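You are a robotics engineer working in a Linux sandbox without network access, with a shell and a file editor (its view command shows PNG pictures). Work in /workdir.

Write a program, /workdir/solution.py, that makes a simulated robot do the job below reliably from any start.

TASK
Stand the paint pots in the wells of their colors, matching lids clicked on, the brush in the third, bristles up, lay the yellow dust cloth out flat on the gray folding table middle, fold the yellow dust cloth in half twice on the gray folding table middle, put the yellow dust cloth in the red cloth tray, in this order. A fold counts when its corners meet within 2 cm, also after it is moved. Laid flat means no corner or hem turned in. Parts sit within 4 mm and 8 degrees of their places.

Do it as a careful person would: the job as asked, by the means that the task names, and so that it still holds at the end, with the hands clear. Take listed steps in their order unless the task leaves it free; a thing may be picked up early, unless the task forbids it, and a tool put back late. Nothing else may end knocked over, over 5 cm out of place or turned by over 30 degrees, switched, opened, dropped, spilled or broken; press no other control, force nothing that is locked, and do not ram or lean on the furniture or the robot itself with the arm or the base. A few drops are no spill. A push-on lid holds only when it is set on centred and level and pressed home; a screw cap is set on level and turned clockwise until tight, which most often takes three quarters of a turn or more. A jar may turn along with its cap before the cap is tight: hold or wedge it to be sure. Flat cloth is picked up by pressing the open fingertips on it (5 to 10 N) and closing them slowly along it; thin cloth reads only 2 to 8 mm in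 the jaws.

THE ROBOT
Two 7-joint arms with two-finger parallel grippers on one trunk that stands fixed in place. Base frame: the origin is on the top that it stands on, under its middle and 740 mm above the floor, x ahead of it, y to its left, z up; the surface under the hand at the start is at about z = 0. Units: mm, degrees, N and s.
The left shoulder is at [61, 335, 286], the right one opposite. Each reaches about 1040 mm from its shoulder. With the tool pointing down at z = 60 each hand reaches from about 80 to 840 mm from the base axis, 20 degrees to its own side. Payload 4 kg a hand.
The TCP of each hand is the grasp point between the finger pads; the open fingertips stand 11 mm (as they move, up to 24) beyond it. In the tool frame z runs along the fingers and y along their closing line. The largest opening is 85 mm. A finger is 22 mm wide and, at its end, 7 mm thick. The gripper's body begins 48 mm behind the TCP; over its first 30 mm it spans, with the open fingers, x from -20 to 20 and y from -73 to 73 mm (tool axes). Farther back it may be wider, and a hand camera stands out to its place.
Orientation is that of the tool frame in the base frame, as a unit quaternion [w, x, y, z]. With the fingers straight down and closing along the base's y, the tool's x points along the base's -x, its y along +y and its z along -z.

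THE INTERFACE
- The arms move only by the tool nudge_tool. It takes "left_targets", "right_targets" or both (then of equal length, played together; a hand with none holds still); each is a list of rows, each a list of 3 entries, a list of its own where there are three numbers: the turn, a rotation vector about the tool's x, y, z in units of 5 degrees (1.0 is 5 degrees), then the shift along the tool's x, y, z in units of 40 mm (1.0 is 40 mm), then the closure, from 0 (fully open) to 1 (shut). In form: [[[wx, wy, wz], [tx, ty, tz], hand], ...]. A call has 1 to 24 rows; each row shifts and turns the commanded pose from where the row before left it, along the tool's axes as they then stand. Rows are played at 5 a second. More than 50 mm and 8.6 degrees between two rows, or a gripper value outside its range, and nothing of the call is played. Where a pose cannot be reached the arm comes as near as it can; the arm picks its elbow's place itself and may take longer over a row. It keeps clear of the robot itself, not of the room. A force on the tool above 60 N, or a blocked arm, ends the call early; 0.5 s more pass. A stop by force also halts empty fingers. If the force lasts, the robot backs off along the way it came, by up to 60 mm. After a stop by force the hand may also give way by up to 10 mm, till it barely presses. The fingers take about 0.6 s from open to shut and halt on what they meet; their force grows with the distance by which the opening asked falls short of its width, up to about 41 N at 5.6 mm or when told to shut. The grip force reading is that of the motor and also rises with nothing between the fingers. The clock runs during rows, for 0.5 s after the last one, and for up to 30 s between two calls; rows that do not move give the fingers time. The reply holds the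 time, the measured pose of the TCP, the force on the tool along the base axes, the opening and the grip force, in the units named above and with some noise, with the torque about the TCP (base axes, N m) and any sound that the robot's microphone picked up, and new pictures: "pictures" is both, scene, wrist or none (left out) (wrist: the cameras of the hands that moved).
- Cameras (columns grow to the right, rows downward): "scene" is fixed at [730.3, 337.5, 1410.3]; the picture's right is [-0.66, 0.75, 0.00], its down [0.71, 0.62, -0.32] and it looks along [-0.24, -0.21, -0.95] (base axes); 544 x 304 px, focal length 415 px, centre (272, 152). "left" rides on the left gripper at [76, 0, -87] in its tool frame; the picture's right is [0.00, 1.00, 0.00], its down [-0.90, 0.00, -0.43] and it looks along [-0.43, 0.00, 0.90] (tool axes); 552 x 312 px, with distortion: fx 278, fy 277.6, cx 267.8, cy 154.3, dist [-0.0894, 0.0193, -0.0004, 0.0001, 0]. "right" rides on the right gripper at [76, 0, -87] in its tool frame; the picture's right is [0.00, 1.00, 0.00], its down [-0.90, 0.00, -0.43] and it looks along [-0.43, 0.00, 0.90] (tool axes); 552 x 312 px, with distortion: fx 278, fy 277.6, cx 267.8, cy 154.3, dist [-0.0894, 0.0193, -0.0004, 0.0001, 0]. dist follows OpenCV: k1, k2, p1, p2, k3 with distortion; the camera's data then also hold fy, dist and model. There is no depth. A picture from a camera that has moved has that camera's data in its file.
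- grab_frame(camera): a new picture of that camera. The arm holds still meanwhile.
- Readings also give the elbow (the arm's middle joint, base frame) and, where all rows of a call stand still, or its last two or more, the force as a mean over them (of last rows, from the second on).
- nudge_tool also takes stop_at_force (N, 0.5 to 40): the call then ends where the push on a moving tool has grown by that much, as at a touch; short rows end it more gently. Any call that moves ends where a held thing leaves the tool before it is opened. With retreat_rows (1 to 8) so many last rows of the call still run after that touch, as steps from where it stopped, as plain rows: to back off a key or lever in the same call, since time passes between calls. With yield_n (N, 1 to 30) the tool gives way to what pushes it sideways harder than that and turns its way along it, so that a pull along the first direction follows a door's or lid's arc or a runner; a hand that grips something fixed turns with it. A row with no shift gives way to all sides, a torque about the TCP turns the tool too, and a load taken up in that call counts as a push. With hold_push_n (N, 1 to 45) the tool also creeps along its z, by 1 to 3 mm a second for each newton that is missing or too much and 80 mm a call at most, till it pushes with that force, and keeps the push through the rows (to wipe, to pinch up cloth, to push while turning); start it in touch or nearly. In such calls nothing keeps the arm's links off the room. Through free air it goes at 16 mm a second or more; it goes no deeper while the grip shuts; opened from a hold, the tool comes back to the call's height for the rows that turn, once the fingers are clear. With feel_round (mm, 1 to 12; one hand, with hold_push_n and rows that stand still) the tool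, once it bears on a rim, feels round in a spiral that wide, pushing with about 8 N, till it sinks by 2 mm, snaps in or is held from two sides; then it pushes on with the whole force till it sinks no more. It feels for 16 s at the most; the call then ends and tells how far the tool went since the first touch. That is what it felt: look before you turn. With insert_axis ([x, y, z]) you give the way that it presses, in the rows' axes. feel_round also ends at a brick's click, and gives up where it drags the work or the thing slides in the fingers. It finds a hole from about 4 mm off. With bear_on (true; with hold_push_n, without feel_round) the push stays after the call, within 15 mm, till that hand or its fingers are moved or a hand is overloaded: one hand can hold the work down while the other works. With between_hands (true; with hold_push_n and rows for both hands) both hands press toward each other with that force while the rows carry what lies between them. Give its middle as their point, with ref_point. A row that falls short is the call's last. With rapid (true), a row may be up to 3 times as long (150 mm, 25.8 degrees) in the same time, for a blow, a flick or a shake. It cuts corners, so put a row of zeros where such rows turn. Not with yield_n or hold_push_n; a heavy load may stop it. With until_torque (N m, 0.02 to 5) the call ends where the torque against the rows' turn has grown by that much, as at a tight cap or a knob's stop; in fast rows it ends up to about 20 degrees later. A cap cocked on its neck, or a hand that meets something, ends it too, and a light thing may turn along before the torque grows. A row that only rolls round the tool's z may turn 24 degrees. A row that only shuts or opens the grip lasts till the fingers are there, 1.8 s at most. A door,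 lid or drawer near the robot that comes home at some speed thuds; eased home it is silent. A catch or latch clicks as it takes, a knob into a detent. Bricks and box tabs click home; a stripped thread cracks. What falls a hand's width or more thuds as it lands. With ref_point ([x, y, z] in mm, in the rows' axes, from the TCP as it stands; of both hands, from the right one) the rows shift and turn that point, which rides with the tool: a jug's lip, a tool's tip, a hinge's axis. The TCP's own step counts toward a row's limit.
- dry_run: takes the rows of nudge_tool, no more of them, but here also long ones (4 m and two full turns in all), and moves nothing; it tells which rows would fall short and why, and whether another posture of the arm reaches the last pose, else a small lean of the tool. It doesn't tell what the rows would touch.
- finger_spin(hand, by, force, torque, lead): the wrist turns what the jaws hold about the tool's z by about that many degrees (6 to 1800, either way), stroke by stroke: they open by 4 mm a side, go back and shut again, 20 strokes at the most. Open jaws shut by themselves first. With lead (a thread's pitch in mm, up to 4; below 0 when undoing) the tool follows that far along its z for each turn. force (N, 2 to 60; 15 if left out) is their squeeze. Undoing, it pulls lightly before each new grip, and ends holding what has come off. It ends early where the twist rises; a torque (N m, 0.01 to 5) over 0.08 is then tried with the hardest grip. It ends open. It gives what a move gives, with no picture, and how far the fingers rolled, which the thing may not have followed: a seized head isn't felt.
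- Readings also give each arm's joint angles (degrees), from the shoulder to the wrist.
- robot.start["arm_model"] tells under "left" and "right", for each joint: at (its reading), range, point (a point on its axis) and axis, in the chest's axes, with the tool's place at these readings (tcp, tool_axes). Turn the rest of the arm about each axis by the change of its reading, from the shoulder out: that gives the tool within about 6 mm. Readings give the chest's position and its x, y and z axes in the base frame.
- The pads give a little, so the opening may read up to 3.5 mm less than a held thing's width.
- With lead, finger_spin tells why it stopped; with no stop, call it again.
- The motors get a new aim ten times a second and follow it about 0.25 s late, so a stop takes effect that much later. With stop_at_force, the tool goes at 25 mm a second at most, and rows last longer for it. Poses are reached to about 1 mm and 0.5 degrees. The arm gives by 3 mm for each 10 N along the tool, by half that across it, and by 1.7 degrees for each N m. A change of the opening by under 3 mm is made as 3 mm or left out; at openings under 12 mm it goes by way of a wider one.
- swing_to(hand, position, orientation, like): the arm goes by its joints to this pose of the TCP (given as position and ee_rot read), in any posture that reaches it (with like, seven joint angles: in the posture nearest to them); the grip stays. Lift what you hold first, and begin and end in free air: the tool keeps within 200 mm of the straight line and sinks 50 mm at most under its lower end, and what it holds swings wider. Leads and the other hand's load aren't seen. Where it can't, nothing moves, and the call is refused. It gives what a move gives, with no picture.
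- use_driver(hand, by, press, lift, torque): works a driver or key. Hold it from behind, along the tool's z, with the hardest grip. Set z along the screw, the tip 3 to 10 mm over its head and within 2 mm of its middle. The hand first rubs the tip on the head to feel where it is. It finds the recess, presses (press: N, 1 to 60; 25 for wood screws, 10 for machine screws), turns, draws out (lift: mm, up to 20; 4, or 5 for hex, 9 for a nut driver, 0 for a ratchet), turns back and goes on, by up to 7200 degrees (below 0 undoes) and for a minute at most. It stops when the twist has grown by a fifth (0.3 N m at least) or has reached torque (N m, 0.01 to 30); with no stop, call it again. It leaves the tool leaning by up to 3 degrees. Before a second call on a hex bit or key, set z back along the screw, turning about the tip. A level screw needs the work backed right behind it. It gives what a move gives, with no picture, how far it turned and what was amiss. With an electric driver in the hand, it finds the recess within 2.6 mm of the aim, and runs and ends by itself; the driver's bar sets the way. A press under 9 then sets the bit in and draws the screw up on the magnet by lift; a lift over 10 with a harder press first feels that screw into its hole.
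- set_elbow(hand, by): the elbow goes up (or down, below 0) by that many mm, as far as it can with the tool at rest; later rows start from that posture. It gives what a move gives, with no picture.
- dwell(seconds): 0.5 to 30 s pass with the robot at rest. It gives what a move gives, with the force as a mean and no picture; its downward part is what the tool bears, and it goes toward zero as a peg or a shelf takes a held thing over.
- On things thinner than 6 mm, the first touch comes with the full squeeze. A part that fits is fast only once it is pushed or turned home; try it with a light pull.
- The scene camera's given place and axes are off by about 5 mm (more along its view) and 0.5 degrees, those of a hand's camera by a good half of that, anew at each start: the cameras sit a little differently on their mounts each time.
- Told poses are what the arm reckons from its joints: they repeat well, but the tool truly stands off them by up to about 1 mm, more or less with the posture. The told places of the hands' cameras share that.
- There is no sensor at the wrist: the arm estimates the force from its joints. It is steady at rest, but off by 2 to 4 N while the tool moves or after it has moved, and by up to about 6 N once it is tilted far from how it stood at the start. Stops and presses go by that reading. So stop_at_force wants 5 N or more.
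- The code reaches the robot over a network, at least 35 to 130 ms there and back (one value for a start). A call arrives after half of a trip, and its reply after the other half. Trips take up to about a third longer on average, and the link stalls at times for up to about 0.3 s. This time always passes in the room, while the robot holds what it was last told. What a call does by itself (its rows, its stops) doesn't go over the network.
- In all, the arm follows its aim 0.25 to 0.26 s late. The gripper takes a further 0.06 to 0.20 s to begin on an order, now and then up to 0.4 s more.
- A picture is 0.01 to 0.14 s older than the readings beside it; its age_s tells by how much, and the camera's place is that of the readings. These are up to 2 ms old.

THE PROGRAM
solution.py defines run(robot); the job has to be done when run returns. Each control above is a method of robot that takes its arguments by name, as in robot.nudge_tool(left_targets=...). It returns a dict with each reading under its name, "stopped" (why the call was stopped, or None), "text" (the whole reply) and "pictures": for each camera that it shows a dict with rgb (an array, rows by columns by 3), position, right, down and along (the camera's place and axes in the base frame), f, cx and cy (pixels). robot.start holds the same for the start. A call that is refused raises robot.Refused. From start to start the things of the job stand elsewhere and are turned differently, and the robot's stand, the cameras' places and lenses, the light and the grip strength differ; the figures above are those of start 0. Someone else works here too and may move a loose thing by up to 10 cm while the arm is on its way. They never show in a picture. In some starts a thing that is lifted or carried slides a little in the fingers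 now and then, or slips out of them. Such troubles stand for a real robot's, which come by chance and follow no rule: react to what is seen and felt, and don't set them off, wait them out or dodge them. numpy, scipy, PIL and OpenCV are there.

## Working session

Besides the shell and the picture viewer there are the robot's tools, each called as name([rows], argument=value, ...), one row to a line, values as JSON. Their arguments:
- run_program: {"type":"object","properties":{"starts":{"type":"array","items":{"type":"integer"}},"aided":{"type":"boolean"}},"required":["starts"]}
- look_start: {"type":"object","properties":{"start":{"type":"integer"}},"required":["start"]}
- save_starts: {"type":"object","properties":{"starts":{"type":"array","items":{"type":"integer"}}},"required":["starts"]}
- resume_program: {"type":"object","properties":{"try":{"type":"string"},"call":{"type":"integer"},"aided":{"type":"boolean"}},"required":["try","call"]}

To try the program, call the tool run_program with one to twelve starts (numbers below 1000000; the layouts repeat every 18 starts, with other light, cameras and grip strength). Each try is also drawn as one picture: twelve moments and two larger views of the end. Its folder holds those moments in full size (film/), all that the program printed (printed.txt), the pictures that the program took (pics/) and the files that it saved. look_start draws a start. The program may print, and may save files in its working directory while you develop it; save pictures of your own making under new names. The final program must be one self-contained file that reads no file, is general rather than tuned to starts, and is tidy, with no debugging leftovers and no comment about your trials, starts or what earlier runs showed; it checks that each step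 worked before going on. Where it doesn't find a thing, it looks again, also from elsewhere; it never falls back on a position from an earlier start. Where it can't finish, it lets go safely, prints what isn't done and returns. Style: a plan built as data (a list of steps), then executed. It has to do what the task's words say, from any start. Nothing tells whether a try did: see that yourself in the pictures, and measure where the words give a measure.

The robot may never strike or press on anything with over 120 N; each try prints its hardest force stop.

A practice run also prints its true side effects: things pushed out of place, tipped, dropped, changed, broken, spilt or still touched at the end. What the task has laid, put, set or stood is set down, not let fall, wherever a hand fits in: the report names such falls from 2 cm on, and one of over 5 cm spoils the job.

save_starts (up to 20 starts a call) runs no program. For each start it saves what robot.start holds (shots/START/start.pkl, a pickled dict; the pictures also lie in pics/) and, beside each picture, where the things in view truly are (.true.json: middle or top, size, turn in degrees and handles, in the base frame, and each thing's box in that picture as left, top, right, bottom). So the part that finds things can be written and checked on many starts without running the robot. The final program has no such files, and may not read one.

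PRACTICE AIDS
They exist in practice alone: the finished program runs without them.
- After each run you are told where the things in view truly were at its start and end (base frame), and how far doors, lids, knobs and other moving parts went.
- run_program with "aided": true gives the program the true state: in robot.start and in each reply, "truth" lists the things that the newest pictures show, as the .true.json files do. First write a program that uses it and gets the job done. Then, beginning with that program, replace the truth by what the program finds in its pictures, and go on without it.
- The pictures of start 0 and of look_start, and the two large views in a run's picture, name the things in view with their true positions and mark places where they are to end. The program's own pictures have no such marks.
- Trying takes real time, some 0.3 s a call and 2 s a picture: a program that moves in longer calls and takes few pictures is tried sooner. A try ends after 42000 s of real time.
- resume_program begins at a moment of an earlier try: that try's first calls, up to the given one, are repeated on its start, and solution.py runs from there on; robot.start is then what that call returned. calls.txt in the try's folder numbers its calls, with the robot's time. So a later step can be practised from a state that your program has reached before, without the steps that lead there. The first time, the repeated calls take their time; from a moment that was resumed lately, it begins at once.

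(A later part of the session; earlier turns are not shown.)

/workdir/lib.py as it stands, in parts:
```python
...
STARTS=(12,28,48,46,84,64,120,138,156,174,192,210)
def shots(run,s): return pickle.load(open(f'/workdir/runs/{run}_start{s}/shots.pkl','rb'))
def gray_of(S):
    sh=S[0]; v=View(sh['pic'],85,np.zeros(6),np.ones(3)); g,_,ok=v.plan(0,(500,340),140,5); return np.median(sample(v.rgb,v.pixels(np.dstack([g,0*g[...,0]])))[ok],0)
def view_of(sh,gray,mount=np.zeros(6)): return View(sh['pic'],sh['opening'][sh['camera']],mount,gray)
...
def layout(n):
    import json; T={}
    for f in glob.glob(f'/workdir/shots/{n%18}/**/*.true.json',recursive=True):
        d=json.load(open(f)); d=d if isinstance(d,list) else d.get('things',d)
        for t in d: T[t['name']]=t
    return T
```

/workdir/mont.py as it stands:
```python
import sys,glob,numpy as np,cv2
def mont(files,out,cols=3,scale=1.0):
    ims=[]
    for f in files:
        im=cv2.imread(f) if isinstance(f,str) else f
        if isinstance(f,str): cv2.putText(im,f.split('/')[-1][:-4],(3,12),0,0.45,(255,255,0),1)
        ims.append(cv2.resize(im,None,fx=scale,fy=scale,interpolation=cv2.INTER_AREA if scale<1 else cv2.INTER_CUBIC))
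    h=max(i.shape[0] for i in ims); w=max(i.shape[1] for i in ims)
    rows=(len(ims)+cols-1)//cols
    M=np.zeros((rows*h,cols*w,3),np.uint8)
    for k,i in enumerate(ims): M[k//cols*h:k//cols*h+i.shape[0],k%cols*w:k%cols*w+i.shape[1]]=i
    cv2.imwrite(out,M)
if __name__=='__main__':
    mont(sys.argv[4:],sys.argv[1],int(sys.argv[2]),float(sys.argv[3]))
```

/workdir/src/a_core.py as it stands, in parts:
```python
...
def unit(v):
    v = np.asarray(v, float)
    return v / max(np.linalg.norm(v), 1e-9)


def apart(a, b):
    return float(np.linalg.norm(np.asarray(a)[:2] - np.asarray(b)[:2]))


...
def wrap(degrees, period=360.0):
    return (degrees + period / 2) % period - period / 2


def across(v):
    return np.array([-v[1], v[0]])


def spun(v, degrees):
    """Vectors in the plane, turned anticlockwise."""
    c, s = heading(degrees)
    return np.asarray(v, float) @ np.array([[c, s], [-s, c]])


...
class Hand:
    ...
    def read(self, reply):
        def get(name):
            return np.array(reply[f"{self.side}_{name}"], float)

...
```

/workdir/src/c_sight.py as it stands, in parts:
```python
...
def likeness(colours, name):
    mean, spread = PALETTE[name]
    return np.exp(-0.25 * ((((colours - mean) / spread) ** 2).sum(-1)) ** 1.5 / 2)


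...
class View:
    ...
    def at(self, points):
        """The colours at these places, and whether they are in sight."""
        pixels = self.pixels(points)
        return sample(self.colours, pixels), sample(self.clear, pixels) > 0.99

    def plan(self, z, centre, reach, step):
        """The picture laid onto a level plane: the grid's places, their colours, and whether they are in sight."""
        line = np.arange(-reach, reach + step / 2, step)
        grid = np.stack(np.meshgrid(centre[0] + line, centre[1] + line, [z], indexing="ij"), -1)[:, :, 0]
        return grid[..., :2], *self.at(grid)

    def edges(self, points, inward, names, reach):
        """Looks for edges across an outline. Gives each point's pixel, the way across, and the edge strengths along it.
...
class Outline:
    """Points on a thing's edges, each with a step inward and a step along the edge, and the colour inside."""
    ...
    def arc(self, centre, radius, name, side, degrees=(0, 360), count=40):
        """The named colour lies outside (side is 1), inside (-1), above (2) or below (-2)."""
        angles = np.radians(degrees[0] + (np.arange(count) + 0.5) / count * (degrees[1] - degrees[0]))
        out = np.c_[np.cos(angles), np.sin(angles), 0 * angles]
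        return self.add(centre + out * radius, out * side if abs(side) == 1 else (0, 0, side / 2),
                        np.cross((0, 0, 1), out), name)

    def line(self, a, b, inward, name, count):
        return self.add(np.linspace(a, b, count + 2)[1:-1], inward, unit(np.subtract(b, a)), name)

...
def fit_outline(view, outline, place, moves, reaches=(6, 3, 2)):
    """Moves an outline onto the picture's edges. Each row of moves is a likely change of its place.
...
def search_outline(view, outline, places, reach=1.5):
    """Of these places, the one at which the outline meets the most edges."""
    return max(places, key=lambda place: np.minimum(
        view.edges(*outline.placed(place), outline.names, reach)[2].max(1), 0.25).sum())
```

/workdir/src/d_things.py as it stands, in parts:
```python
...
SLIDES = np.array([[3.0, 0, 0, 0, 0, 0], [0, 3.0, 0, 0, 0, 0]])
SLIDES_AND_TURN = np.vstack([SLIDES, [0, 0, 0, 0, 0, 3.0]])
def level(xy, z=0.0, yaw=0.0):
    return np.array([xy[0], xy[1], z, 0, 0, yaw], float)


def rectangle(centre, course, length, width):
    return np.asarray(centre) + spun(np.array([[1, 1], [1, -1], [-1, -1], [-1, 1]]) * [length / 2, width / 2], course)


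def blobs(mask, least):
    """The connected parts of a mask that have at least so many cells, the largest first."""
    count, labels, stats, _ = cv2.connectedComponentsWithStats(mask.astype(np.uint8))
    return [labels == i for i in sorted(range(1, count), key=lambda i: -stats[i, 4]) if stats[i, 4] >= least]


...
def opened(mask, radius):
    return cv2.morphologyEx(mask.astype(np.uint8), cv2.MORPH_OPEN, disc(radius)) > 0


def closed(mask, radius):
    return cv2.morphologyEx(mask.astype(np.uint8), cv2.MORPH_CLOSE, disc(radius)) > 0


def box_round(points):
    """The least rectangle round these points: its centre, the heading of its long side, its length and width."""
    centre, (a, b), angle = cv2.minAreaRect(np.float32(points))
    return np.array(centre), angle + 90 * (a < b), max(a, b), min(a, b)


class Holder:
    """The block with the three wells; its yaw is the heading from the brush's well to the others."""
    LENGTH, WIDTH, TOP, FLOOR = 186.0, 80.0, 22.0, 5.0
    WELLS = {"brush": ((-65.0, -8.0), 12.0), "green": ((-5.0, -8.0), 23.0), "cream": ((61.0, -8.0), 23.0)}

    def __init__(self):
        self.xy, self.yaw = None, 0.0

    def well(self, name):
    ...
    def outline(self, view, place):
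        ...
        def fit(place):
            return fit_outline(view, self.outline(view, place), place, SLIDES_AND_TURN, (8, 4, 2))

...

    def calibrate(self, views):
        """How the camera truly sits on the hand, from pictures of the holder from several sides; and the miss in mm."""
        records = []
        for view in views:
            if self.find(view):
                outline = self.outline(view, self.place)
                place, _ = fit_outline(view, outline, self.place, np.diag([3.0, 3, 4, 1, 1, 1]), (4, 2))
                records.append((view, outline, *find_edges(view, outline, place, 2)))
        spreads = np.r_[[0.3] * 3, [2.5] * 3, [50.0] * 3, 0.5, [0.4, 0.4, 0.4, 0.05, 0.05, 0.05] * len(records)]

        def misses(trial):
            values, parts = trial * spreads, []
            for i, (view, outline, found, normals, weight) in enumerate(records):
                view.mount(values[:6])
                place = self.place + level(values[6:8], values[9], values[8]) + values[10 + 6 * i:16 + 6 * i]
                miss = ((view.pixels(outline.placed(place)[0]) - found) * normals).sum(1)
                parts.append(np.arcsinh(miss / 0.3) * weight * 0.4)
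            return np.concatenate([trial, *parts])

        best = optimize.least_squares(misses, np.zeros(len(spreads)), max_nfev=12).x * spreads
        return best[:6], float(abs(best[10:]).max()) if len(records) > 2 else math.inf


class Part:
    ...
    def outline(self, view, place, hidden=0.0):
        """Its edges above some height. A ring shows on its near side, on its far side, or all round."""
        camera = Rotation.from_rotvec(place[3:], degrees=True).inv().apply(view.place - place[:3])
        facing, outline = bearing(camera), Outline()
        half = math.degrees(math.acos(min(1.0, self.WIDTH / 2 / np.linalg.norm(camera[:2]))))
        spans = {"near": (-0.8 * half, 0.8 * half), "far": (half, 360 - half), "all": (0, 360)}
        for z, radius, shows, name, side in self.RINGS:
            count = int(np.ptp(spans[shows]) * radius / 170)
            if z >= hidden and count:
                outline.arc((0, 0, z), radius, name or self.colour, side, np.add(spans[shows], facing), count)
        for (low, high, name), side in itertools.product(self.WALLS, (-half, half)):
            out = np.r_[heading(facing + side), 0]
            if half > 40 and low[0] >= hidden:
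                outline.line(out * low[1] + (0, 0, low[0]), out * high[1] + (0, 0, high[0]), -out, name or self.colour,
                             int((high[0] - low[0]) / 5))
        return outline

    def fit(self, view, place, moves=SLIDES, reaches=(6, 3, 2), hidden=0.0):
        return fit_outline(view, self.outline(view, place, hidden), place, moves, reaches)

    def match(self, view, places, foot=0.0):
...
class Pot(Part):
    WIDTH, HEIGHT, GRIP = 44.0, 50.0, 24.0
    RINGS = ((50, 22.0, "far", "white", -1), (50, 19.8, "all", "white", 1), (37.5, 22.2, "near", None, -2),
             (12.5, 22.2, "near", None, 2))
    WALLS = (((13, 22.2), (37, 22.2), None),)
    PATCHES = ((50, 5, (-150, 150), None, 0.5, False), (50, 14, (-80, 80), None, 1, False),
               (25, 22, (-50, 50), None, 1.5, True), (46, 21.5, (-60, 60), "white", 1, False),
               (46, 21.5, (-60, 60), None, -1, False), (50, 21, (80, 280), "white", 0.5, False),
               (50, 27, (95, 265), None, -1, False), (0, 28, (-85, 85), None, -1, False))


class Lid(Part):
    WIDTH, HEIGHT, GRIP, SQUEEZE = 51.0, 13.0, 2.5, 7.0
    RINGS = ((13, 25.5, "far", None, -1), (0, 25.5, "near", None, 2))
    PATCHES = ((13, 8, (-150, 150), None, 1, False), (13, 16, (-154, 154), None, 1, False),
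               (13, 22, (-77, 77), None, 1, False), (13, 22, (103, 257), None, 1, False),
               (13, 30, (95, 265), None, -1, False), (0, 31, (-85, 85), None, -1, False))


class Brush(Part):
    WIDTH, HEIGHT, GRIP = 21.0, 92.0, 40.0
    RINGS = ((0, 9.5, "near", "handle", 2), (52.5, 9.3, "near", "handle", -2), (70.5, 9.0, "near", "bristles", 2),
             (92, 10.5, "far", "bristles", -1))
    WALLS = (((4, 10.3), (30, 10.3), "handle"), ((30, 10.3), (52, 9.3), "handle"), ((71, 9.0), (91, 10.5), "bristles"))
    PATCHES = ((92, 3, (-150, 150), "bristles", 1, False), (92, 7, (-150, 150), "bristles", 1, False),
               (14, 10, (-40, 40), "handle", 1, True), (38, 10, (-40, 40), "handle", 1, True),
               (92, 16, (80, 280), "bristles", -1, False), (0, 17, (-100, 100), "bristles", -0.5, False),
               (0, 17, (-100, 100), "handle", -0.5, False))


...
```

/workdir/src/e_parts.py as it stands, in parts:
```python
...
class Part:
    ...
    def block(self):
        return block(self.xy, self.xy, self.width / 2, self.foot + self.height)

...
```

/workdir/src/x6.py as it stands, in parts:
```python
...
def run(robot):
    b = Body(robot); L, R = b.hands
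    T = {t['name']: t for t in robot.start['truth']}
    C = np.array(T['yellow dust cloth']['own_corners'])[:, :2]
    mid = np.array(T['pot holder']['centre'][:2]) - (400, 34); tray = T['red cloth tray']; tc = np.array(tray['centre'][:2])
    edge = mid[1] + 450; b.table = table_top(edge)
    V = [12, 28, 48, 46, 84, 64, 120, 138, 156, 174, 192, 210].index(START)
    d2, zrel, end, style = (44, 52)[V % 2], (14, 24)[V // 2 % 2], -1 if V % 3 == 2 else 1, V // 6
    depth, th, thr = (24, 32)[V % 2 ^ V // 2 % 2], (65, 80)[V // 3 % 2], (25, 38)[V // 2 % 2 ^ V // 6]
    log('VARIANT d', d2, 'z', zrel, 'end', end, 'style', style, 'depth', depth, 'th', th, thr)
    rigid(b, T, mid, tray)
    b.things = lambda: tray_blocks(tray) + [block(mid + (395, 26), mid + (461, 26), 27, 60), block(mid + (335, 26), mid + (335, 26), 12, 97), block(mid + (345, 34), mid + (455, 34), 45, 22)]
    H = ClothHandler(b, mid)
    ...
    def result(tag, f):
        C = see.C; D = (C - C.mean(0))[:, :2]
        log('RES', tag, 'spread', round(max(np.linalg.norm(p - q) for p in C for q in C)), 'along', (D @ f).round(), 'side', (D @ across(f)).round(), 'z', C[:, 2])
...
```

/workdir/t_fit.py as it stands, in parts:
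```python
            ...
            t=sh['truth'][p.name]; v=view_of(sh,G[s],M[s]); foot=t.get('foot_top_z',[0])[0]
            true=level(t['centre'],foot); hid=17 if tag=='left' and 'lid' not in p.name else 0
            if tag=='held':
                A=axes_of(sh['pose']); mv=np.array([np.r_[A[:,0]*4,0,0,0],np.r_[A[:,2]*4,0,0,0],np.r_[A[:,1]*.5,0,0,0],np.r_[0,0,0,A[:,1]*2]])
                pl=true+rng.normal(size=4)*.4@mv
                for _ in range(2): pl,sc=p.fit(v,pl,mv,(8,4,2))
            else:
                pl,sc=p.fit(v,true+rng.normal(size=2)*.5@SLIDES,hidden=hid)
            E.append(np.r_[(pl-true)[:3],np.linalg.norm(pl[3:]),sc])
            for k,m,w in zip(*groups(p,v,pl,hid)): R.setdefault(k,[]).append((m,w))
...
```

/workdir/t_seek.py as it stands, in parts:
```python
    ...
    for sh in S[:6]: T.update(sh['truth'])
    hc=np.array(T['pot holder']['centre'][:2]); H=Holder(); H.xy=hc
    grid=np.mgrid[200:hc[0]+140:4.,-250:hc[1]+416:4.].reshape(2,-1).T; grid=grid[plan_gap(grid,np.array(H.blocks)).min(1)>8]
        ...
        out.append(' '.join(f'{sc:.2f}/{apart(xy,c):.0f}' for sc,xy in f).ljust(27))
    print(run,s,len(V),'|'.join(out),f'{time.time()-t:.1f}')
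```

View /workdir/v/a.png

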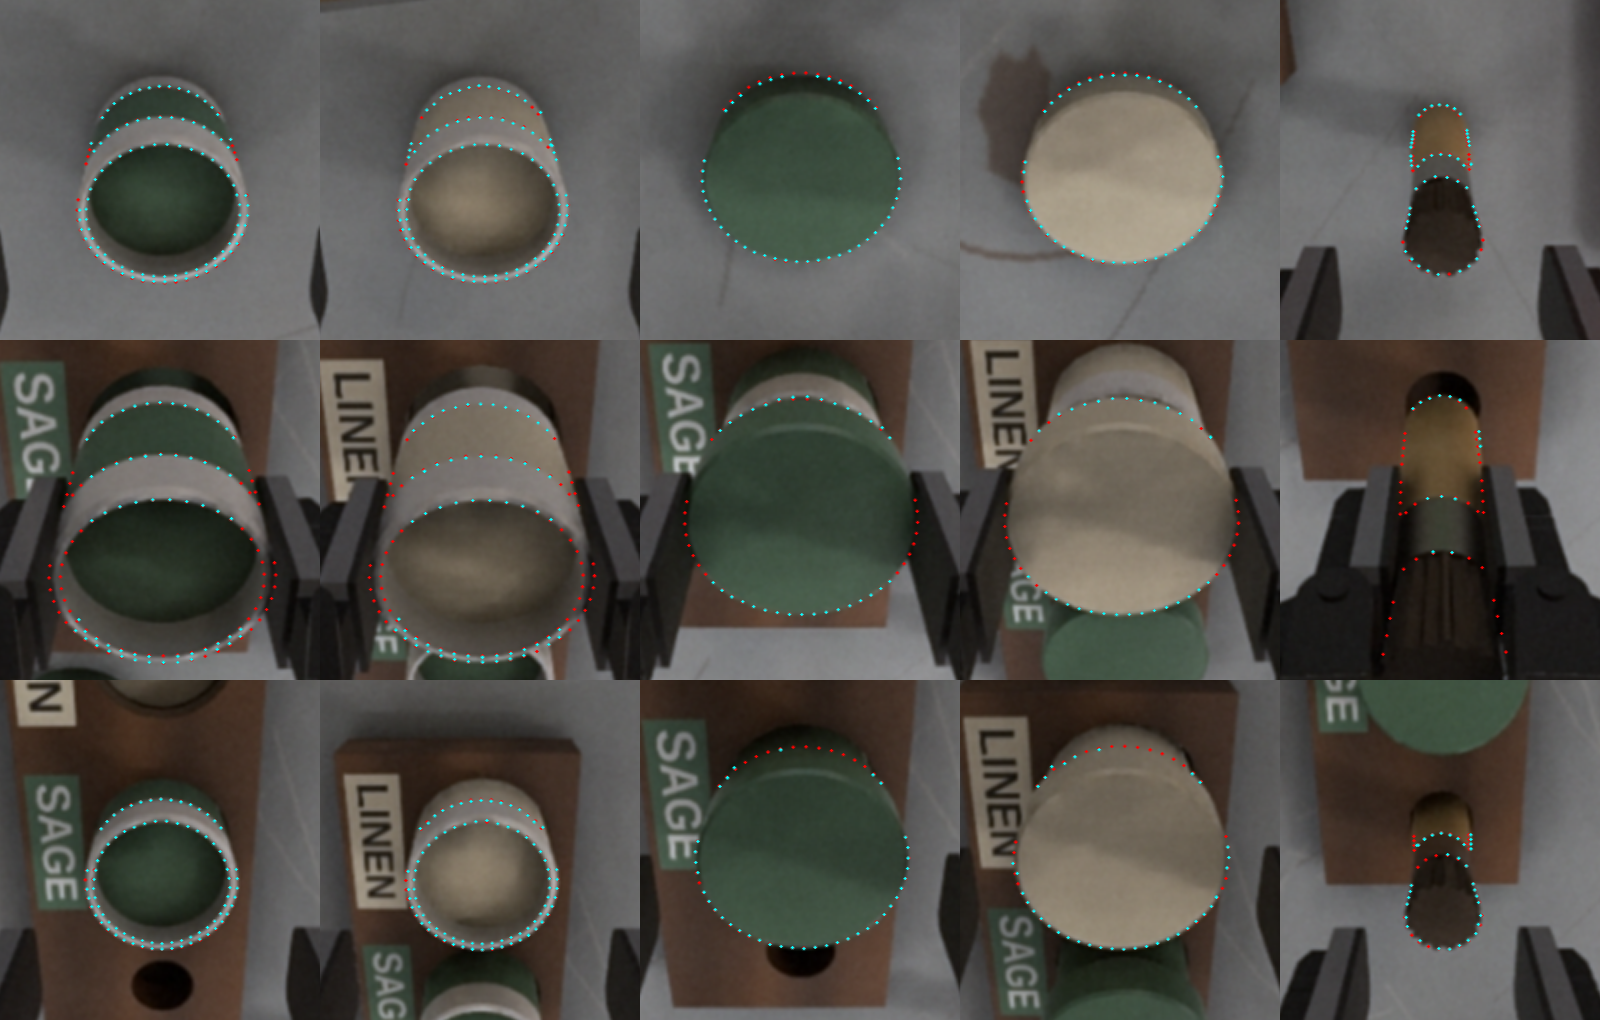

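```bash
cd /workdir; python3 - <<'E'
s=open('/workdir/src/d_things.py').read()
s=s.replace('''    def fit(self, view, place, moves=SLIDES, reaches=(6, 3, 2), hidden=0.0):
        return fit_outline(view, self.outline(view, place, hidden), place, moves, reaches)
''','''    def fit(self, view, place, moves=SLIDES, hidden=0.0, search=(3, 3)):
        """Its place near this one and the share of its edges that show; sought up to so many likely changes away."""
        def refine(start):
            start, _ = fit_outline(view, self.outline(view, start, hidden), start, moves, (5,))
            return fit_outline(view, self.outline(view, start, hidden), start, moves, (3, 2))

        found = refine(place)
        if found[1] < 0.8:
            steps = itertools.product(*[np.arange(-reach, reach + 0.1, 0.6) for reach in search])
            starts = [place + np.array(step) @ moves[:2] for step in steps]
            found = max(found, refine(search_outline(view, self.outline(view, place, hidden), starts, 2)),
                        key=lambda result: result[1])
        return found
''')
s=s.replace('''((50, 22.0, "far", "white", -1), (50, 19.8, "all", "white", 1), (37.5, 22.2, "near", None, -2),
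             (12.5, 22.2, "near", None, 2))''','''((50, 21.7, "far", "white", -1), (50, 19.8, "all", "white", 1), (38, 22.2, "near", None, -2),
             (12.3, 22.2, "near", None, 2), (1, 22.0, "near", "white", 2))''')
s=s.replace('''((13, 25.5, "far", None, -1), (0, 25.5, "near", None, 2))''','''((13, 25.3, "far", None, -1), (0, 25.3, "near", None, 2))''')
s=s.replace('''((0, 9.5, "near", "handle", 2), (52.5, 9.3, "near", "handle", -2), (70.5, 9.0, "near", "bristles", 2),
             (92, 10.5, "far", "bristles", -1))
    WALLS = (((4, 10.3), (30, 10.3), "handle"), ((30, 10.3), (52, 9.3), "handle"), ((71, 9.0), (91, 10.5), "bristles"))''','''((0, 10.4, "near", "handle", 2), (53, 9.7, "near", "handle", -2), (70.5, 9.0, "near", "bristles", 2),
             (92, 10.3, "far", "bristles", -1))
    WALLS = (((4, 10.8), (30, 10.8), "handle"), ((30, 10.8), (52, 9.7), "handle"), ((71, 8.8), (91, 10.3), "bristles"))''')
s=s.replace('''count = int(np.ptp(spans[shows]) * radius / 170)''','''count = int(np.ptp(spans[shows]) * math.sqrt(radius) / 34)''')
open('/workdir/src/d_things.py','w').write(s)
s=open('t_fit.py').read()
s=s.replace("for _ in range(2): pl,sc=p.fit(v,pl,mv,(8,4,2))","pl,sc=p.fit(v,pl,mv,search=(2.4,4.8))")
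s=s.replace("true=level(t['centre'],foot);","true=level(t['centre'],foot); base=B.get(s,0);").replace("ims=[]\n","ims=[]; B={}\n",1)
s=s.replace("E.append(np.r_[(pl-true)[:3],","\n            if not s in B: B[s]=np.r_[(pl-true)[:2],0]\n            E.append(np.r_[(pl-true)[:3]-base,")
s=s.replace("rng.normal(size=2)*.5@","rng.normal(size=2)*1.2@").replace("rng.normal(size=4)*.4@","rng.normal(size=4)*.8@")
open('t_fit.py','w').write(s)
E
time python3 t_fit.py 12 | cut -c1-220
```

```text
green paint  hover  12 mean [-0.34  0.1   0.    0.  ] sd [0.84 0.72 0.   0.  ] max [1.77 1.38 0.   0.  ] share 0.9 0.92
green paint  near   12 mean [ 0.02 -0.05  0.    0.  ] sd [0.31 0.33 0.   0.  ] max [0.94 0.59 0.   0.  ] share 0.31 0.89
       {((50.0), 21.7): (0.02, 0.9), ((50.0), 19.8): (-0.03, 0.9), ((38.0), 22.2): (0.13, 0.9), ((12.3), 22.2): (0.57, 0.9), ((1.0), 22.0): (0.11, 0.9), ('wall', 'green', False_): (0.04, 0.2), ('wall', 'green', True_): (
green paint  around 12 mean [-0.11 -0.16  0.    0.  ] sd [0.87 0.55 0.   0.  ] max [2.94 1.53 0.   0.  ] share 0.07 0.83
green paint  held   12 mean [0.17 0.06 0.28 0.22] sd [0.47 0.41 0.32 0.45] max [0.97 0.81 0.95 1.67] share 0.93 0.96
       {((50.0), 21.7): (0.15, 0.5), ((50.0), 19.8): (0.04, 0.6), ((38.0), 22.2): (0.0, 0.8), ((12.3), 22.2): (0.29, 1.0), ((1.0), 22.0): (-0.19, 1.0), ('wall', 'green', False_): (0.28, 0.1), ('wall', 'green', True_): (-
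green paint  left   12 mean [ 0.31 -0.15  0.    0.  ] sd [0.53 0.5  0.   0.  ] max [1.33 0.77 0.   0.  ] share 0.85 0.97
cream paint  hover  12 mean [0.17 0.12 0.   0.  ] sd [0.62 0.54 0.   0.  ] max [1.49 0.91 0.   0.  ] share 0.88 0.9
cream paint  near   12 mean [ 0.15 -0.02  0.    0.  ] sd [0.54 0.5  0.   0.  ] max [1.03 0.85 0.   0.  ] share 0.85 0.89
       {((50.0), 21.7): (0.03, 1.0), ((50.0), 19.8): (0.0, 1.0), ((38.0), 22.2): (0.09, 0.8), ((12.3), 22.2): (-1.08, 0.5), ((1.0), 22.0): (0.41, 1.0), ('wall', 'cream', False_): (-0.05, 0.9), ('wall', 'cream', True_): (
cream paint  around 12 mean [ 0.18 -0.01  0.    0.  ] sd [0.59 0.48 0.   0.  ] max [1.34 0.8  0.   0.  ] share 0.72 0.8
cream paint  held   12 mean [ 0.08 -0.19  0.19  0.1 ] sd [0.37 0.45 0.46 0.11] max [0.69 1.01 0.82 0.32] share 0.77 0.85
       {((50.0), 21.7): (0.13, 0.5), ((50.0), 19.8): (0.1, 0.6), ((38.0), 22.2): (-0.16, 0.6), ((12.3), 22.2): (0.03, 0.6), ((1.0), 22.0): (-0.11, 1.0), ('wall', 'cream', False_): (0.22, 0.1), ('wall', 'cream', True_): (
cream paint  left   12 mean [0.26 0.28 0.   0.  ] sd [0.59 1.21 0.   0.  ] max [1.57 4.05 0.   0.  ] share 0.18 0.91
green pot li hover  12 mean [-0.47 -0.6   0.    0.  ] sd [1.4  0.67 0.   0.  ] max [3.02 2.63 0.   0.  ] share 0.27 0.72
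green pot li near   12 mean [ 0.67 -0.32  0.    0.  ] sd [0.27 0.57 0.   0.  ] max [1.01 1.73 0.   0.  ] share 0.75 0.87
       {((13.0), 25.3): (0.06, 1.0), ((0.0), 25.3): (0.75, 0.7)}
green pot li around 12 mean [ 0.87 -0.29  0.    0.  ] sd [0.34 0.38 0.   0.  ] max [1.38 0.87 0.   0.  ] share 0.65 0.76
green pot li held   12 mean [ 0.08 -0.03 -0.5   0.65] sd [0.55 0.45 0.55 0.44] max [1.02 1.27 1.33 1.51] share 0.85 0.91
       {((13.0), 25.3): (0.01, 0.6), ((0.0), 25.3): (0.01, 0.9)}
green pot li left   12 mean [ 0.28 -0.24  0.    0.  ] sd [0.62 0.57 0.   0.  ] max [1.44 1.32 0.   0.  ] share 0.41 0.72
cream pot li hover  11 mean [-0.08 -0.18  0.    0.  ] sd [1.21 0.42 0.   0.  ] max [2.53 0.84 0.   0.  ] share 0.35 0.76
cream pot li near   11 mean [ 0.62 -0.45  0.    0.  ] sd [0.39 0.31 0.   0.  ] max [1.11 0.91 0.   0.  ] share 0.89 0.96
       {((13.0), 25.3): (0.1, 1.0), ((0.0), 25.3): (0.22, 0.9)}
cream pot li around 11 mean [ 0.23 -0.46  0.    0.  ] sd [1.98 0.49 0.   0.  ] max [5.87 1.63 0.   0.  ] share 0.31 0.76
cream pot li held   11 mean [ 0.83 -0.15  0.31  0.96] sd [0.92 0.44 0.69 0.57] max [2.34 0.92 1.26 2.05] share 0.74 0.85
       {((13.0), 25.3): (0.02, 0.5), ((0.0), 25.3): (0.02, 0.8)}
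cream pot li left   11 mean [0.75 0.58 0.   0.  ] sd [1.28 2.14 0.   0.  ] max [4.6  7.18 0.   0.  ] share 0.16 0.69
stubby touch hover  11 mean [0.73 0.13 0.   0.  ] sd [0.54 0.48 0.   0.  ] max [1.43 0.82 0.   0.  ] share 0.86 0.93
stubby touch near   11 mean [0.8  0.05 0.   0.  ] sd [0.51 0.48 0.   0.  ] max [1.53 0.85 0.   0.  ] share 0.91 0.93
       {((0.0), 10.4): (0.76, 1.0), ((53.0), 9.7): (-1.1, 0.9), ((70.5), 9.0): (-0.66, 1.0), ((92.0), 10.3): (0.16, 1.0), ('wall', 'handle', False_): (-0.02, 1.0), ('wall', 'handle', True_): (-0.06, 0.7), ('wall', 'brist
stubby touch around 11 mean [0.76 0.07 0.   0.  ] sd [0.53 0.56 0.   0.  ] max [1.48 1.07 0.   0.  ] share 0.8 0.86
stubby touch held   11 mean [ 0.2  -0.2  -0.16  0.33] sd [0.72 0.43 0.99 0.28] max [1.62 0.95 3.03 1.02] share 0.53 0.73
       {((0.0), 10.4): (-0.28, 0.8), ((53.0), 9.7): (-0.21, 0.5), ((70.5), 9.0): (-0.17, 0.3), ((92.0), 10.3): (0.07, 0.3), ('wall', 'handle', False_): (-0.03, 0.3), ('wall', 'handle', True_): (-0.72, 0.0), ('wall', 'bri
stubby touch left   11 mean [1.06 0.15 0.   0.  ] sd [1.49 1.1  0.   0.  ] max [4.37 2.38 0.   0.  ] share 0.16 0.71
real	0m14.143s
user	0m13.977s
sys	0m0.360s
```

```bash
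cd /workdir; python3 - <<'E'
s=open('/workdir/src/d_things.py').read()
a=s.index('class Holder:'); b=s.index('    def calibrate(self, views):')
new='''class Box:
    """A thing with a rectangular outline that lies on the table; its yaw is the heading of its long side."""
    COLOUR, LENGTH, WIDTH, TOP = None, 0.0, 0.0, 0.0

    def __init__(self):
        self.xy, self.yaw = None, 0.0

    @property
    def place(self):
        return level(self.xy, 0, self.yaw)

    def outline(self, view, place):
        outline, corners = Outline(), rectangle((0, 0), 0, self.LENGTH, self.WIDTH)
        camera = spun(view.place[:2] - place[:2], -place[5])
        for a, b in zip(corners, np.roll(corners, -1, 0)):
            out = unit(across(b - a))
            z = 0.0 if (camera - a) @ out > 0 else self.TOP
            outline.line(np.r_[a, z], np.r_[b, z], np.r_[-out, 0], self.COLOUR, int(apart(a, b) / 7))
        return outline

    def guesses(self, view, near, reach):
        """Places at which something of its colour and size lies."""
        grid, colours, seen = view.plan(self.TOP, near, reach, 3.0)
        coloured = opened((likeness(colours, self.COLOUR) > 0.4) & seen, 1)
        for blob in blobs(closed(coloured, 3), self.LENGTH * self.WIDTH / 60)[:3]:
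            centre, course, length, width = box_round(grid[blob])
            for turn, (long, wide) in itertools.product((0, 180), ((length, width), (width, length))):
                if 0.55 < long / self.LENGTH < 1.3 and 0.65 < wide / self.WIDTH < 1 + 45 / self.WIDTH:
                    yaw = course + turn + 90 * (long < wide)
                    for u, v in itertools.product((0, -0.5, 0.5), repeat=2):
                        yield level(centre + spun((u * (long - self.LENGTH), v * (wide - self.WIDTH)), yaw), 0, yaw)

    def find(self, view, near=None, reach=260):
        """Follows it from where it was, else seeks it by its colour; tells whether it was seen."""
        def fit(place):
            return fit_outline(view, self.outline(view, place), place, SLIDES_AND_TURN, (8, 4, 2))

        place, share = fit(self.place) if self.xy is not None else (None, 0.0)
        if share < 0.55:
            guesses = list(self.guesses(view, self.xy if near is None else near, reach))
            if guesses:
                best = search_outline(view, self.outline(view, guesses[0]), guesses, 4)
                place, share = max((place, share), fit(best), key=lambda found: found[1])
        if share > 0.35:
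            self.xy, self.yaw = place[:2], wrap(place[5])
        return share > 0.35


class Tray(Box):
    name = "tray"
    COLOUR, LENGTH, WIDTH, TOP = "red", 225.0, 195.0, 30.0
    INSIDE, FLOOR = np.array([214.0, 184.0]), 4.0

    @property
    def blocks(self):
        corners = rectangle(self.xy, self.yaw, self.LENGTH - 5, self.WIDTH - 5)
        return [block(a, b, 3, self.TOP) for a, b in zip(corners, np.roll(corners, 1, 0))]


class Holder(Box):
    """The block with the three wells; its yaw is the heading from the brush's well to the others."""
    name = "pot holder"
    COLOUR, LENGTH, WIDTH, TOP = "wood", 186.0, 80.0, 22.0
    FLOOR = 5.0
    WELLS = {"handle": ((-65.0, -8.0), 12.0), "green": ((-5.0, -8.0), 23.0), "cream": ((61.0, -8.0), 23.0)}

    def well(self, colour):
        return self.xy + spun(self.WELLS[colour][0], self.yaw)

    @property
    def blocks(self):
        return [block(self.xy + spun((-73, v), self.yaw), self.xy + spun((73, v), self.yaw), 24, self.TOP)
                for v in (-20, 20)]

    def outline(self, view, place):
        outline = super().outline(view, place)
        for colour, (middle, radius) in self.WELLS.items():
            outline.arc(np.r_[middle, self.TOP], radius, "wood", 1, count=30)
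            label = rectangle((middle[0], 28), 0, 50, 18)
            for a, b in zip(label, np.roll(label, -1, 0)) if colour != "handle" else ():
                outline.line(np.r_[a, self.TOP], np.r_[b, self.TOP], np.r_[unit(across(b - a)), 0], "wood",
                             int(apart(a, b) / 6))
        return outline

'''
s=s[:a]+new+s[b:]
s=s.replace('''            found = max(found, refine(search_outline(view, self.outline(view, place, hidden), starts, 2)),
                        key=lambda result: result[1])
''','''            starts = search_outline(view, self.outline(view, place, hidden), starts, 2)
            found = max(found, *map(refine, starts[:3]), key=lambda result: result[1])
''')
s=s.replace('''                best = search_outline(view, self.outline(view, guesses[0]), guesses, 4)
                place, share = max((place, share), fit(best), key=lambda found: found[1])
''','''                guesses = search_outline(view, self.outline(view, guesses[0]), guesses, 4)
                place, share = max((place, share), *map(fit, guesses[:3]), key=lambda found: found[1])
''')
s+='''

def table_edge(views, axis, stretch):
    """Where the table ends toward the base's x (axis 0) or y (1), seen along this stretch of the other axis."""
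    depth, side = np.arange(380.0, 900, 2), np.linspace(*stretch, 60)
    points = np.zeros((len(side), len(depth), 3))
    points[..., axis], points[..., 1 - axis] = depth, side[:, None]
    steps, counts = 0.0, 0.0
    for view in views:
        colours, seen = view.at(points)
        gray = likeness(ndimage.uniform_filter1d(colours, 5, axis=0), "table")
        inner, outer = (ndimage.uniform_filter1d(gray, 9, axis=1, origin=origin) for origin in (4, -4))
        sharp = np.minimum(np.linalg.norm(np.roll(colours, 1, 1) - np.roll(colours, -1, 1), axis=2), 0.4)
        seen = ndimage.minimum_filter1d(seen, 19, axis=1)
        steps, counts = steps + ((inner - outer + 2 * sharp) * seen).sum(0), counts + seen.sum(0)
    scores = steps / (counts + 8)
    return depth[np.argmax(scores)] if scores.max() > 0.6 else None
'''
open('/workdir/src/d_things.py','w').write(s)
s=open('/workdir/src/c_sight.py').read()
s=s.replace('''    """Of these places, the one at which the outline meets the most edges."""
    return max(places, key=lambda place: np.minimum(''','''    """These places, with those first at which the outline meets the most edges."""
    return sorted(places, key=lambda place: -np.minimum(''')
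open('/workdir/src/c_sight.py','w').write(s)
E
cat > t_box.py <<'E'
from lib import *
import time,sys
for run,starts,tags in(('013',STARTS,('survey',)),('005',(0,1,3,4,5,6,7,10,11,12,15,16),('survey','survey2','top'))):
  for s in starts:
    S=shots(run,s); sv=[sh for sh in S if sh['tag'] in tags and sh['camera']=='left']
    for sh in sv: sh.setdefault('opening',{'left':85})
    g=gray_of(sv); V=[view_of(sh,g) for sh in sv]; T=layout(s); out=[]; t=time.time()
    for B,n in((Holder,'pot holder'),(Tray,'red cloth tray')):
        for v in V:
            b=B(); ok=b.find(v,v.place[:2],450)
            out.append(f"{b.xy[0]-T[n]['centre'][0]:5.1f} {b.xy[1]-T[n]['centre'][1]:5.1f} {wrap(b.yaw-T[n]['yaw']+180,180 if B is Tray else 360):5.1f}" if ok else ' '*17)
    hc=np.array(T['pot holder']['centre'][:2]); f=table_edge(V,0,(100,480)); l=table_edge(V,1,(280,680))
    print(run,s,'|'.join(out),f and f-hc[0]-140,l and l-hc[1]-416,hc[0]+140,f'{time.time()-t:.1f}')
E
python3 t_box.py
```

```text
013 12   0.8  -0.5  -0.1|  1.1  -0.3  -0.2|  0.7  -0.0  -0.0|  0.8   0.3  -0.0 None -2.0 790.0 0.4
013 28   3.3   0.6  -0.0|  3.3   0.9   0.1|  2.1  20.8  -0.6|  3.1   2.5  -0.5 None 2.0 790.0 0.4
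013 48  -3.2  -4.7   0.0| -3.3  -3.9  -0.1| -2.7  -6.9  -0.1| -3.1  -5.1   0.2 None -4.0 790.0 0.4
013 46   4.2  -0.5  -0.1|  4.0   0.2   0.1|  3.0  17.3  -0.5|  3.6  -1.5  -0.6 None 2.0 790.0 0.4
013 84   0.9   4.2   0.0|  1.5   3.4   0.0|  0.5   7.2  -0.2|  0.7   5.4  -0.0 None 4.0 790.0 0.4
013 64  -1.6   3.7   0.1| -2.0   3.2   0.1| -2.4  28.2  -0.7|                  None 2.0 790.0 0.4
013 120   3.8  -2.5   0.3|  2.9  -2.3   0.3|  5.5  -2.6   0.4|  4.3  -2.2   0.4 None -6.0 790.0 0.4
013 138  -0.9   2.0   0.3| -1.0   1.5   0.3|  0.2   3.9   0.4| -0.7   3.0   0.4 None 0.0 790.0 0.4
013 156   3.8  -0.2  -0.1|  3.8  -0.4  -0.2|  3.9   0.4   0.1|  3.8   0.3   0.1 None -2.0 790.0 0.4
013 174  -0.7   2.8   0.5| -1.0   2.7   0.4|  1.1   2.5   0.6|  0.6   2.4   0.7 None 2.0 790.0 0.4
013 192  -0.6  -0.7   0.0| -0.7  -0.1  -0.1| -0.2  -0.4   0.2| -0.5   0.4   0.2 None -2.0 790.0 0.4
013 210  -1.2   1.9   0.3| -1.6   2.5   0.2|  0.3   1.3   0.5| -0.3   2.3   0.6 None 0.0 790.0 0.4
005 0  -3.2  -2.2   0.1|                 | -6.8  12.3  -0.0|                  -4.0 -2.0 740.0 0.3
005 1   0.6   2.0   0.0|                 |  0.5   1.8   0.2|                  2.0 4.0 740.0 0.2
005 3   3.7   0.4   0.0|                 |  4.0  17.8   0.5|                  None 4.0 790.0 0.2
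005 4  -4.2  -1.8  -0.0|                 | -4.6  -0.2  -0.3|                  -4.0 0.0 740.0 0.3
005 5   1.4   0.2  -0.3|                 | -5.5  15.7  -0.1|                  None 0.0 790.0 0.2
005 6   0.1   1.0   0.2|                 |  1.0   2.0  -0.1|                  0.0 0.0 740.0 0.2
005 7  -0.9  -6.2   0.1|                 |  0.9 -10.2  -0.2|                  0.0 0.0 740.0 0.2
005 10   4.1  -0.4   0.1|                 |                 |                  None -4.0 790.0 0.2
005 11   4.4  -0.5  -0.1|                 |  4.2   0.3   0.1|                  None 0.0 790.0 0.2
005 12   1.3  -1.1  -0.1|                 |  2.4  -5.3  -0.3|                  None 0.0 790.0 0.2
005 15   1.3   6.8   0.2|                 |  3.9   3.6   0.1|                  0.0 2.0 740.0 0.2
005 16  -1.7   3.2  -0.3|                 | -0.3   8.5  -0.4|                  -2.0 2.0 740.0 0.3
```

```bash
cd /workdir; grep -h "left the\|leaves\|slip" runs/013_*/log.txt | head -5; grep -h "TEXT" runs/013_*/log.txt | sed 's/[0-9.]\+/N/g' | sort | uniq -c | sort -rn | head -12 | cut -c1-250; grep -h "rows" runs/013_*/log.txt | sed 's/.*real [0-9]*//; s/[0-9.]\+/N/g' | sort | uniq -c | sort -rn | head -20; python3 - <<'E'
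from lib import *
for s in (12,28,120):
    S=shots('013',s); g=gray_of(S)
    for sh in S:
        if sh['tag'] in('survey','fold1','flat1') and sh['camera']=='left':
            v=view_of(sh,g); c=v.colours[(v.colours[...,2]<-.6)&(v.colours[...,1]<.6)&(v.clear>0)]
            print(s,sh['tag'],len(c),np.percentile(c,[2,50,98],axis=0).T.round(2).tolist() if len(c) else '')
E
```

```text
[244.2] rows 4 real 15  stopped in row 3 (left hand): the held thing left the tool; the commanded pose is now the measured one
[93.7] rows 12 real 8  stopped in row 9 (left hand): the held thing left the tool; the commanded pose is now the measured one
[241.5] rows 4 real 10  stopped in row 3 (left hand): the held thing left the tool; the commanded pose is now the measured one
[236.3] rows 4 real 15  stopped in row 3 (left hand): the held thing left the tool; the commanded pose is now the measured one
[237.1] rows 4 real 14  stopped in row 4 (left hand): the held thing left the tool; the commanded pose is now the measured one
     18      TEXT ['heard: snap']
      4      TEXT ['the left tool went since the first touch: [N, -N, -N]']
      3      TEXT ['the left tool went since the first touch: [-N, N, -N]']
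      2      TEXT ['the left tool went since the first touch: [N, N, -N]']
      2      TEXT ['the left tool went since the first touch: [-N, -N, -N]']
    897   
    177  {'hold_push_n': N} 
     54  {'stop_at_force': N} stopped in row N (left hand): the force on the tool changed by as much as was asked; the commanded pose now li
     10   stopped in row N (left hand): the held thing left the tool; the commanded pose is now the measured one
      8  {'hold_push_n': N, 'feel_round': N} 
      4  {'stop_at_force': N} 
      3  {'hold_push_n': N, 'feel_round': N} stopped in row N (left hand): it sank and bears again, or is held from two sides; the commanded pose is now th
12 survey 870 [[-2.13, -0.21, 0.09], [0.17, 0.23, 0.43], [-1.56, -1.26, -0.62]]
12 survey 1678 [[-1.35, -0.46, -0.17], [0.19, 0.26, 0.33], [-1.97, -1.33, -0.67]]
12 flat1 51125 [[-0.21, -0.05, 0.13], [0.19, 0.21, 0.23], [-1.37, -1.17, -0.79]]
12 fold1 20754 [[-0.21, -0.07, 0.16], [0.17, 0.21, 0.23], [-1.29, -1.03, -0.65]]
28 survey 672 [[-2.2, -0.46, -0.21], [0.16, 0.23, 0.52], [-1.71, -1.29, -0.61]]
28 survey 2414 [[-1.65, -0.32, -0.03], [0.18, 0.24, 0.34], [-1.91, -1.44, -0.65]]
28 flat1 51844 [[-0.13, 0.04, 0.24], [0.18, 0.22, 0.23], [-1.44, -1.25, -0.75]]
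28 fold1 21745 [[-0.05, 0.11, 0.25], [0.18, 0.21, 0.23], [-1.34, -1.04, -0.67]]
120 survey 738 [[-0.67, -0.26, -0.02], [0.18, 0.23, 0.28], [-1.65, -1.34, -0.62]]
120 survey 1578 [[-1.13, -0.38, -0.06], [0.2, 0.26, 0.33], [-1.94, -1.35, -0.68]]
120 flat1 51219 [[0.02, 0.19, 0.32], [0.19, 0.22, 0.23], [-1.33, -1.16, -0.79]]
120 fold1 20611 [[-0.09, 0.06, 0.25], [0.18, 0.22, 0.23], [-1.26, -1.04, -0.65]]
```

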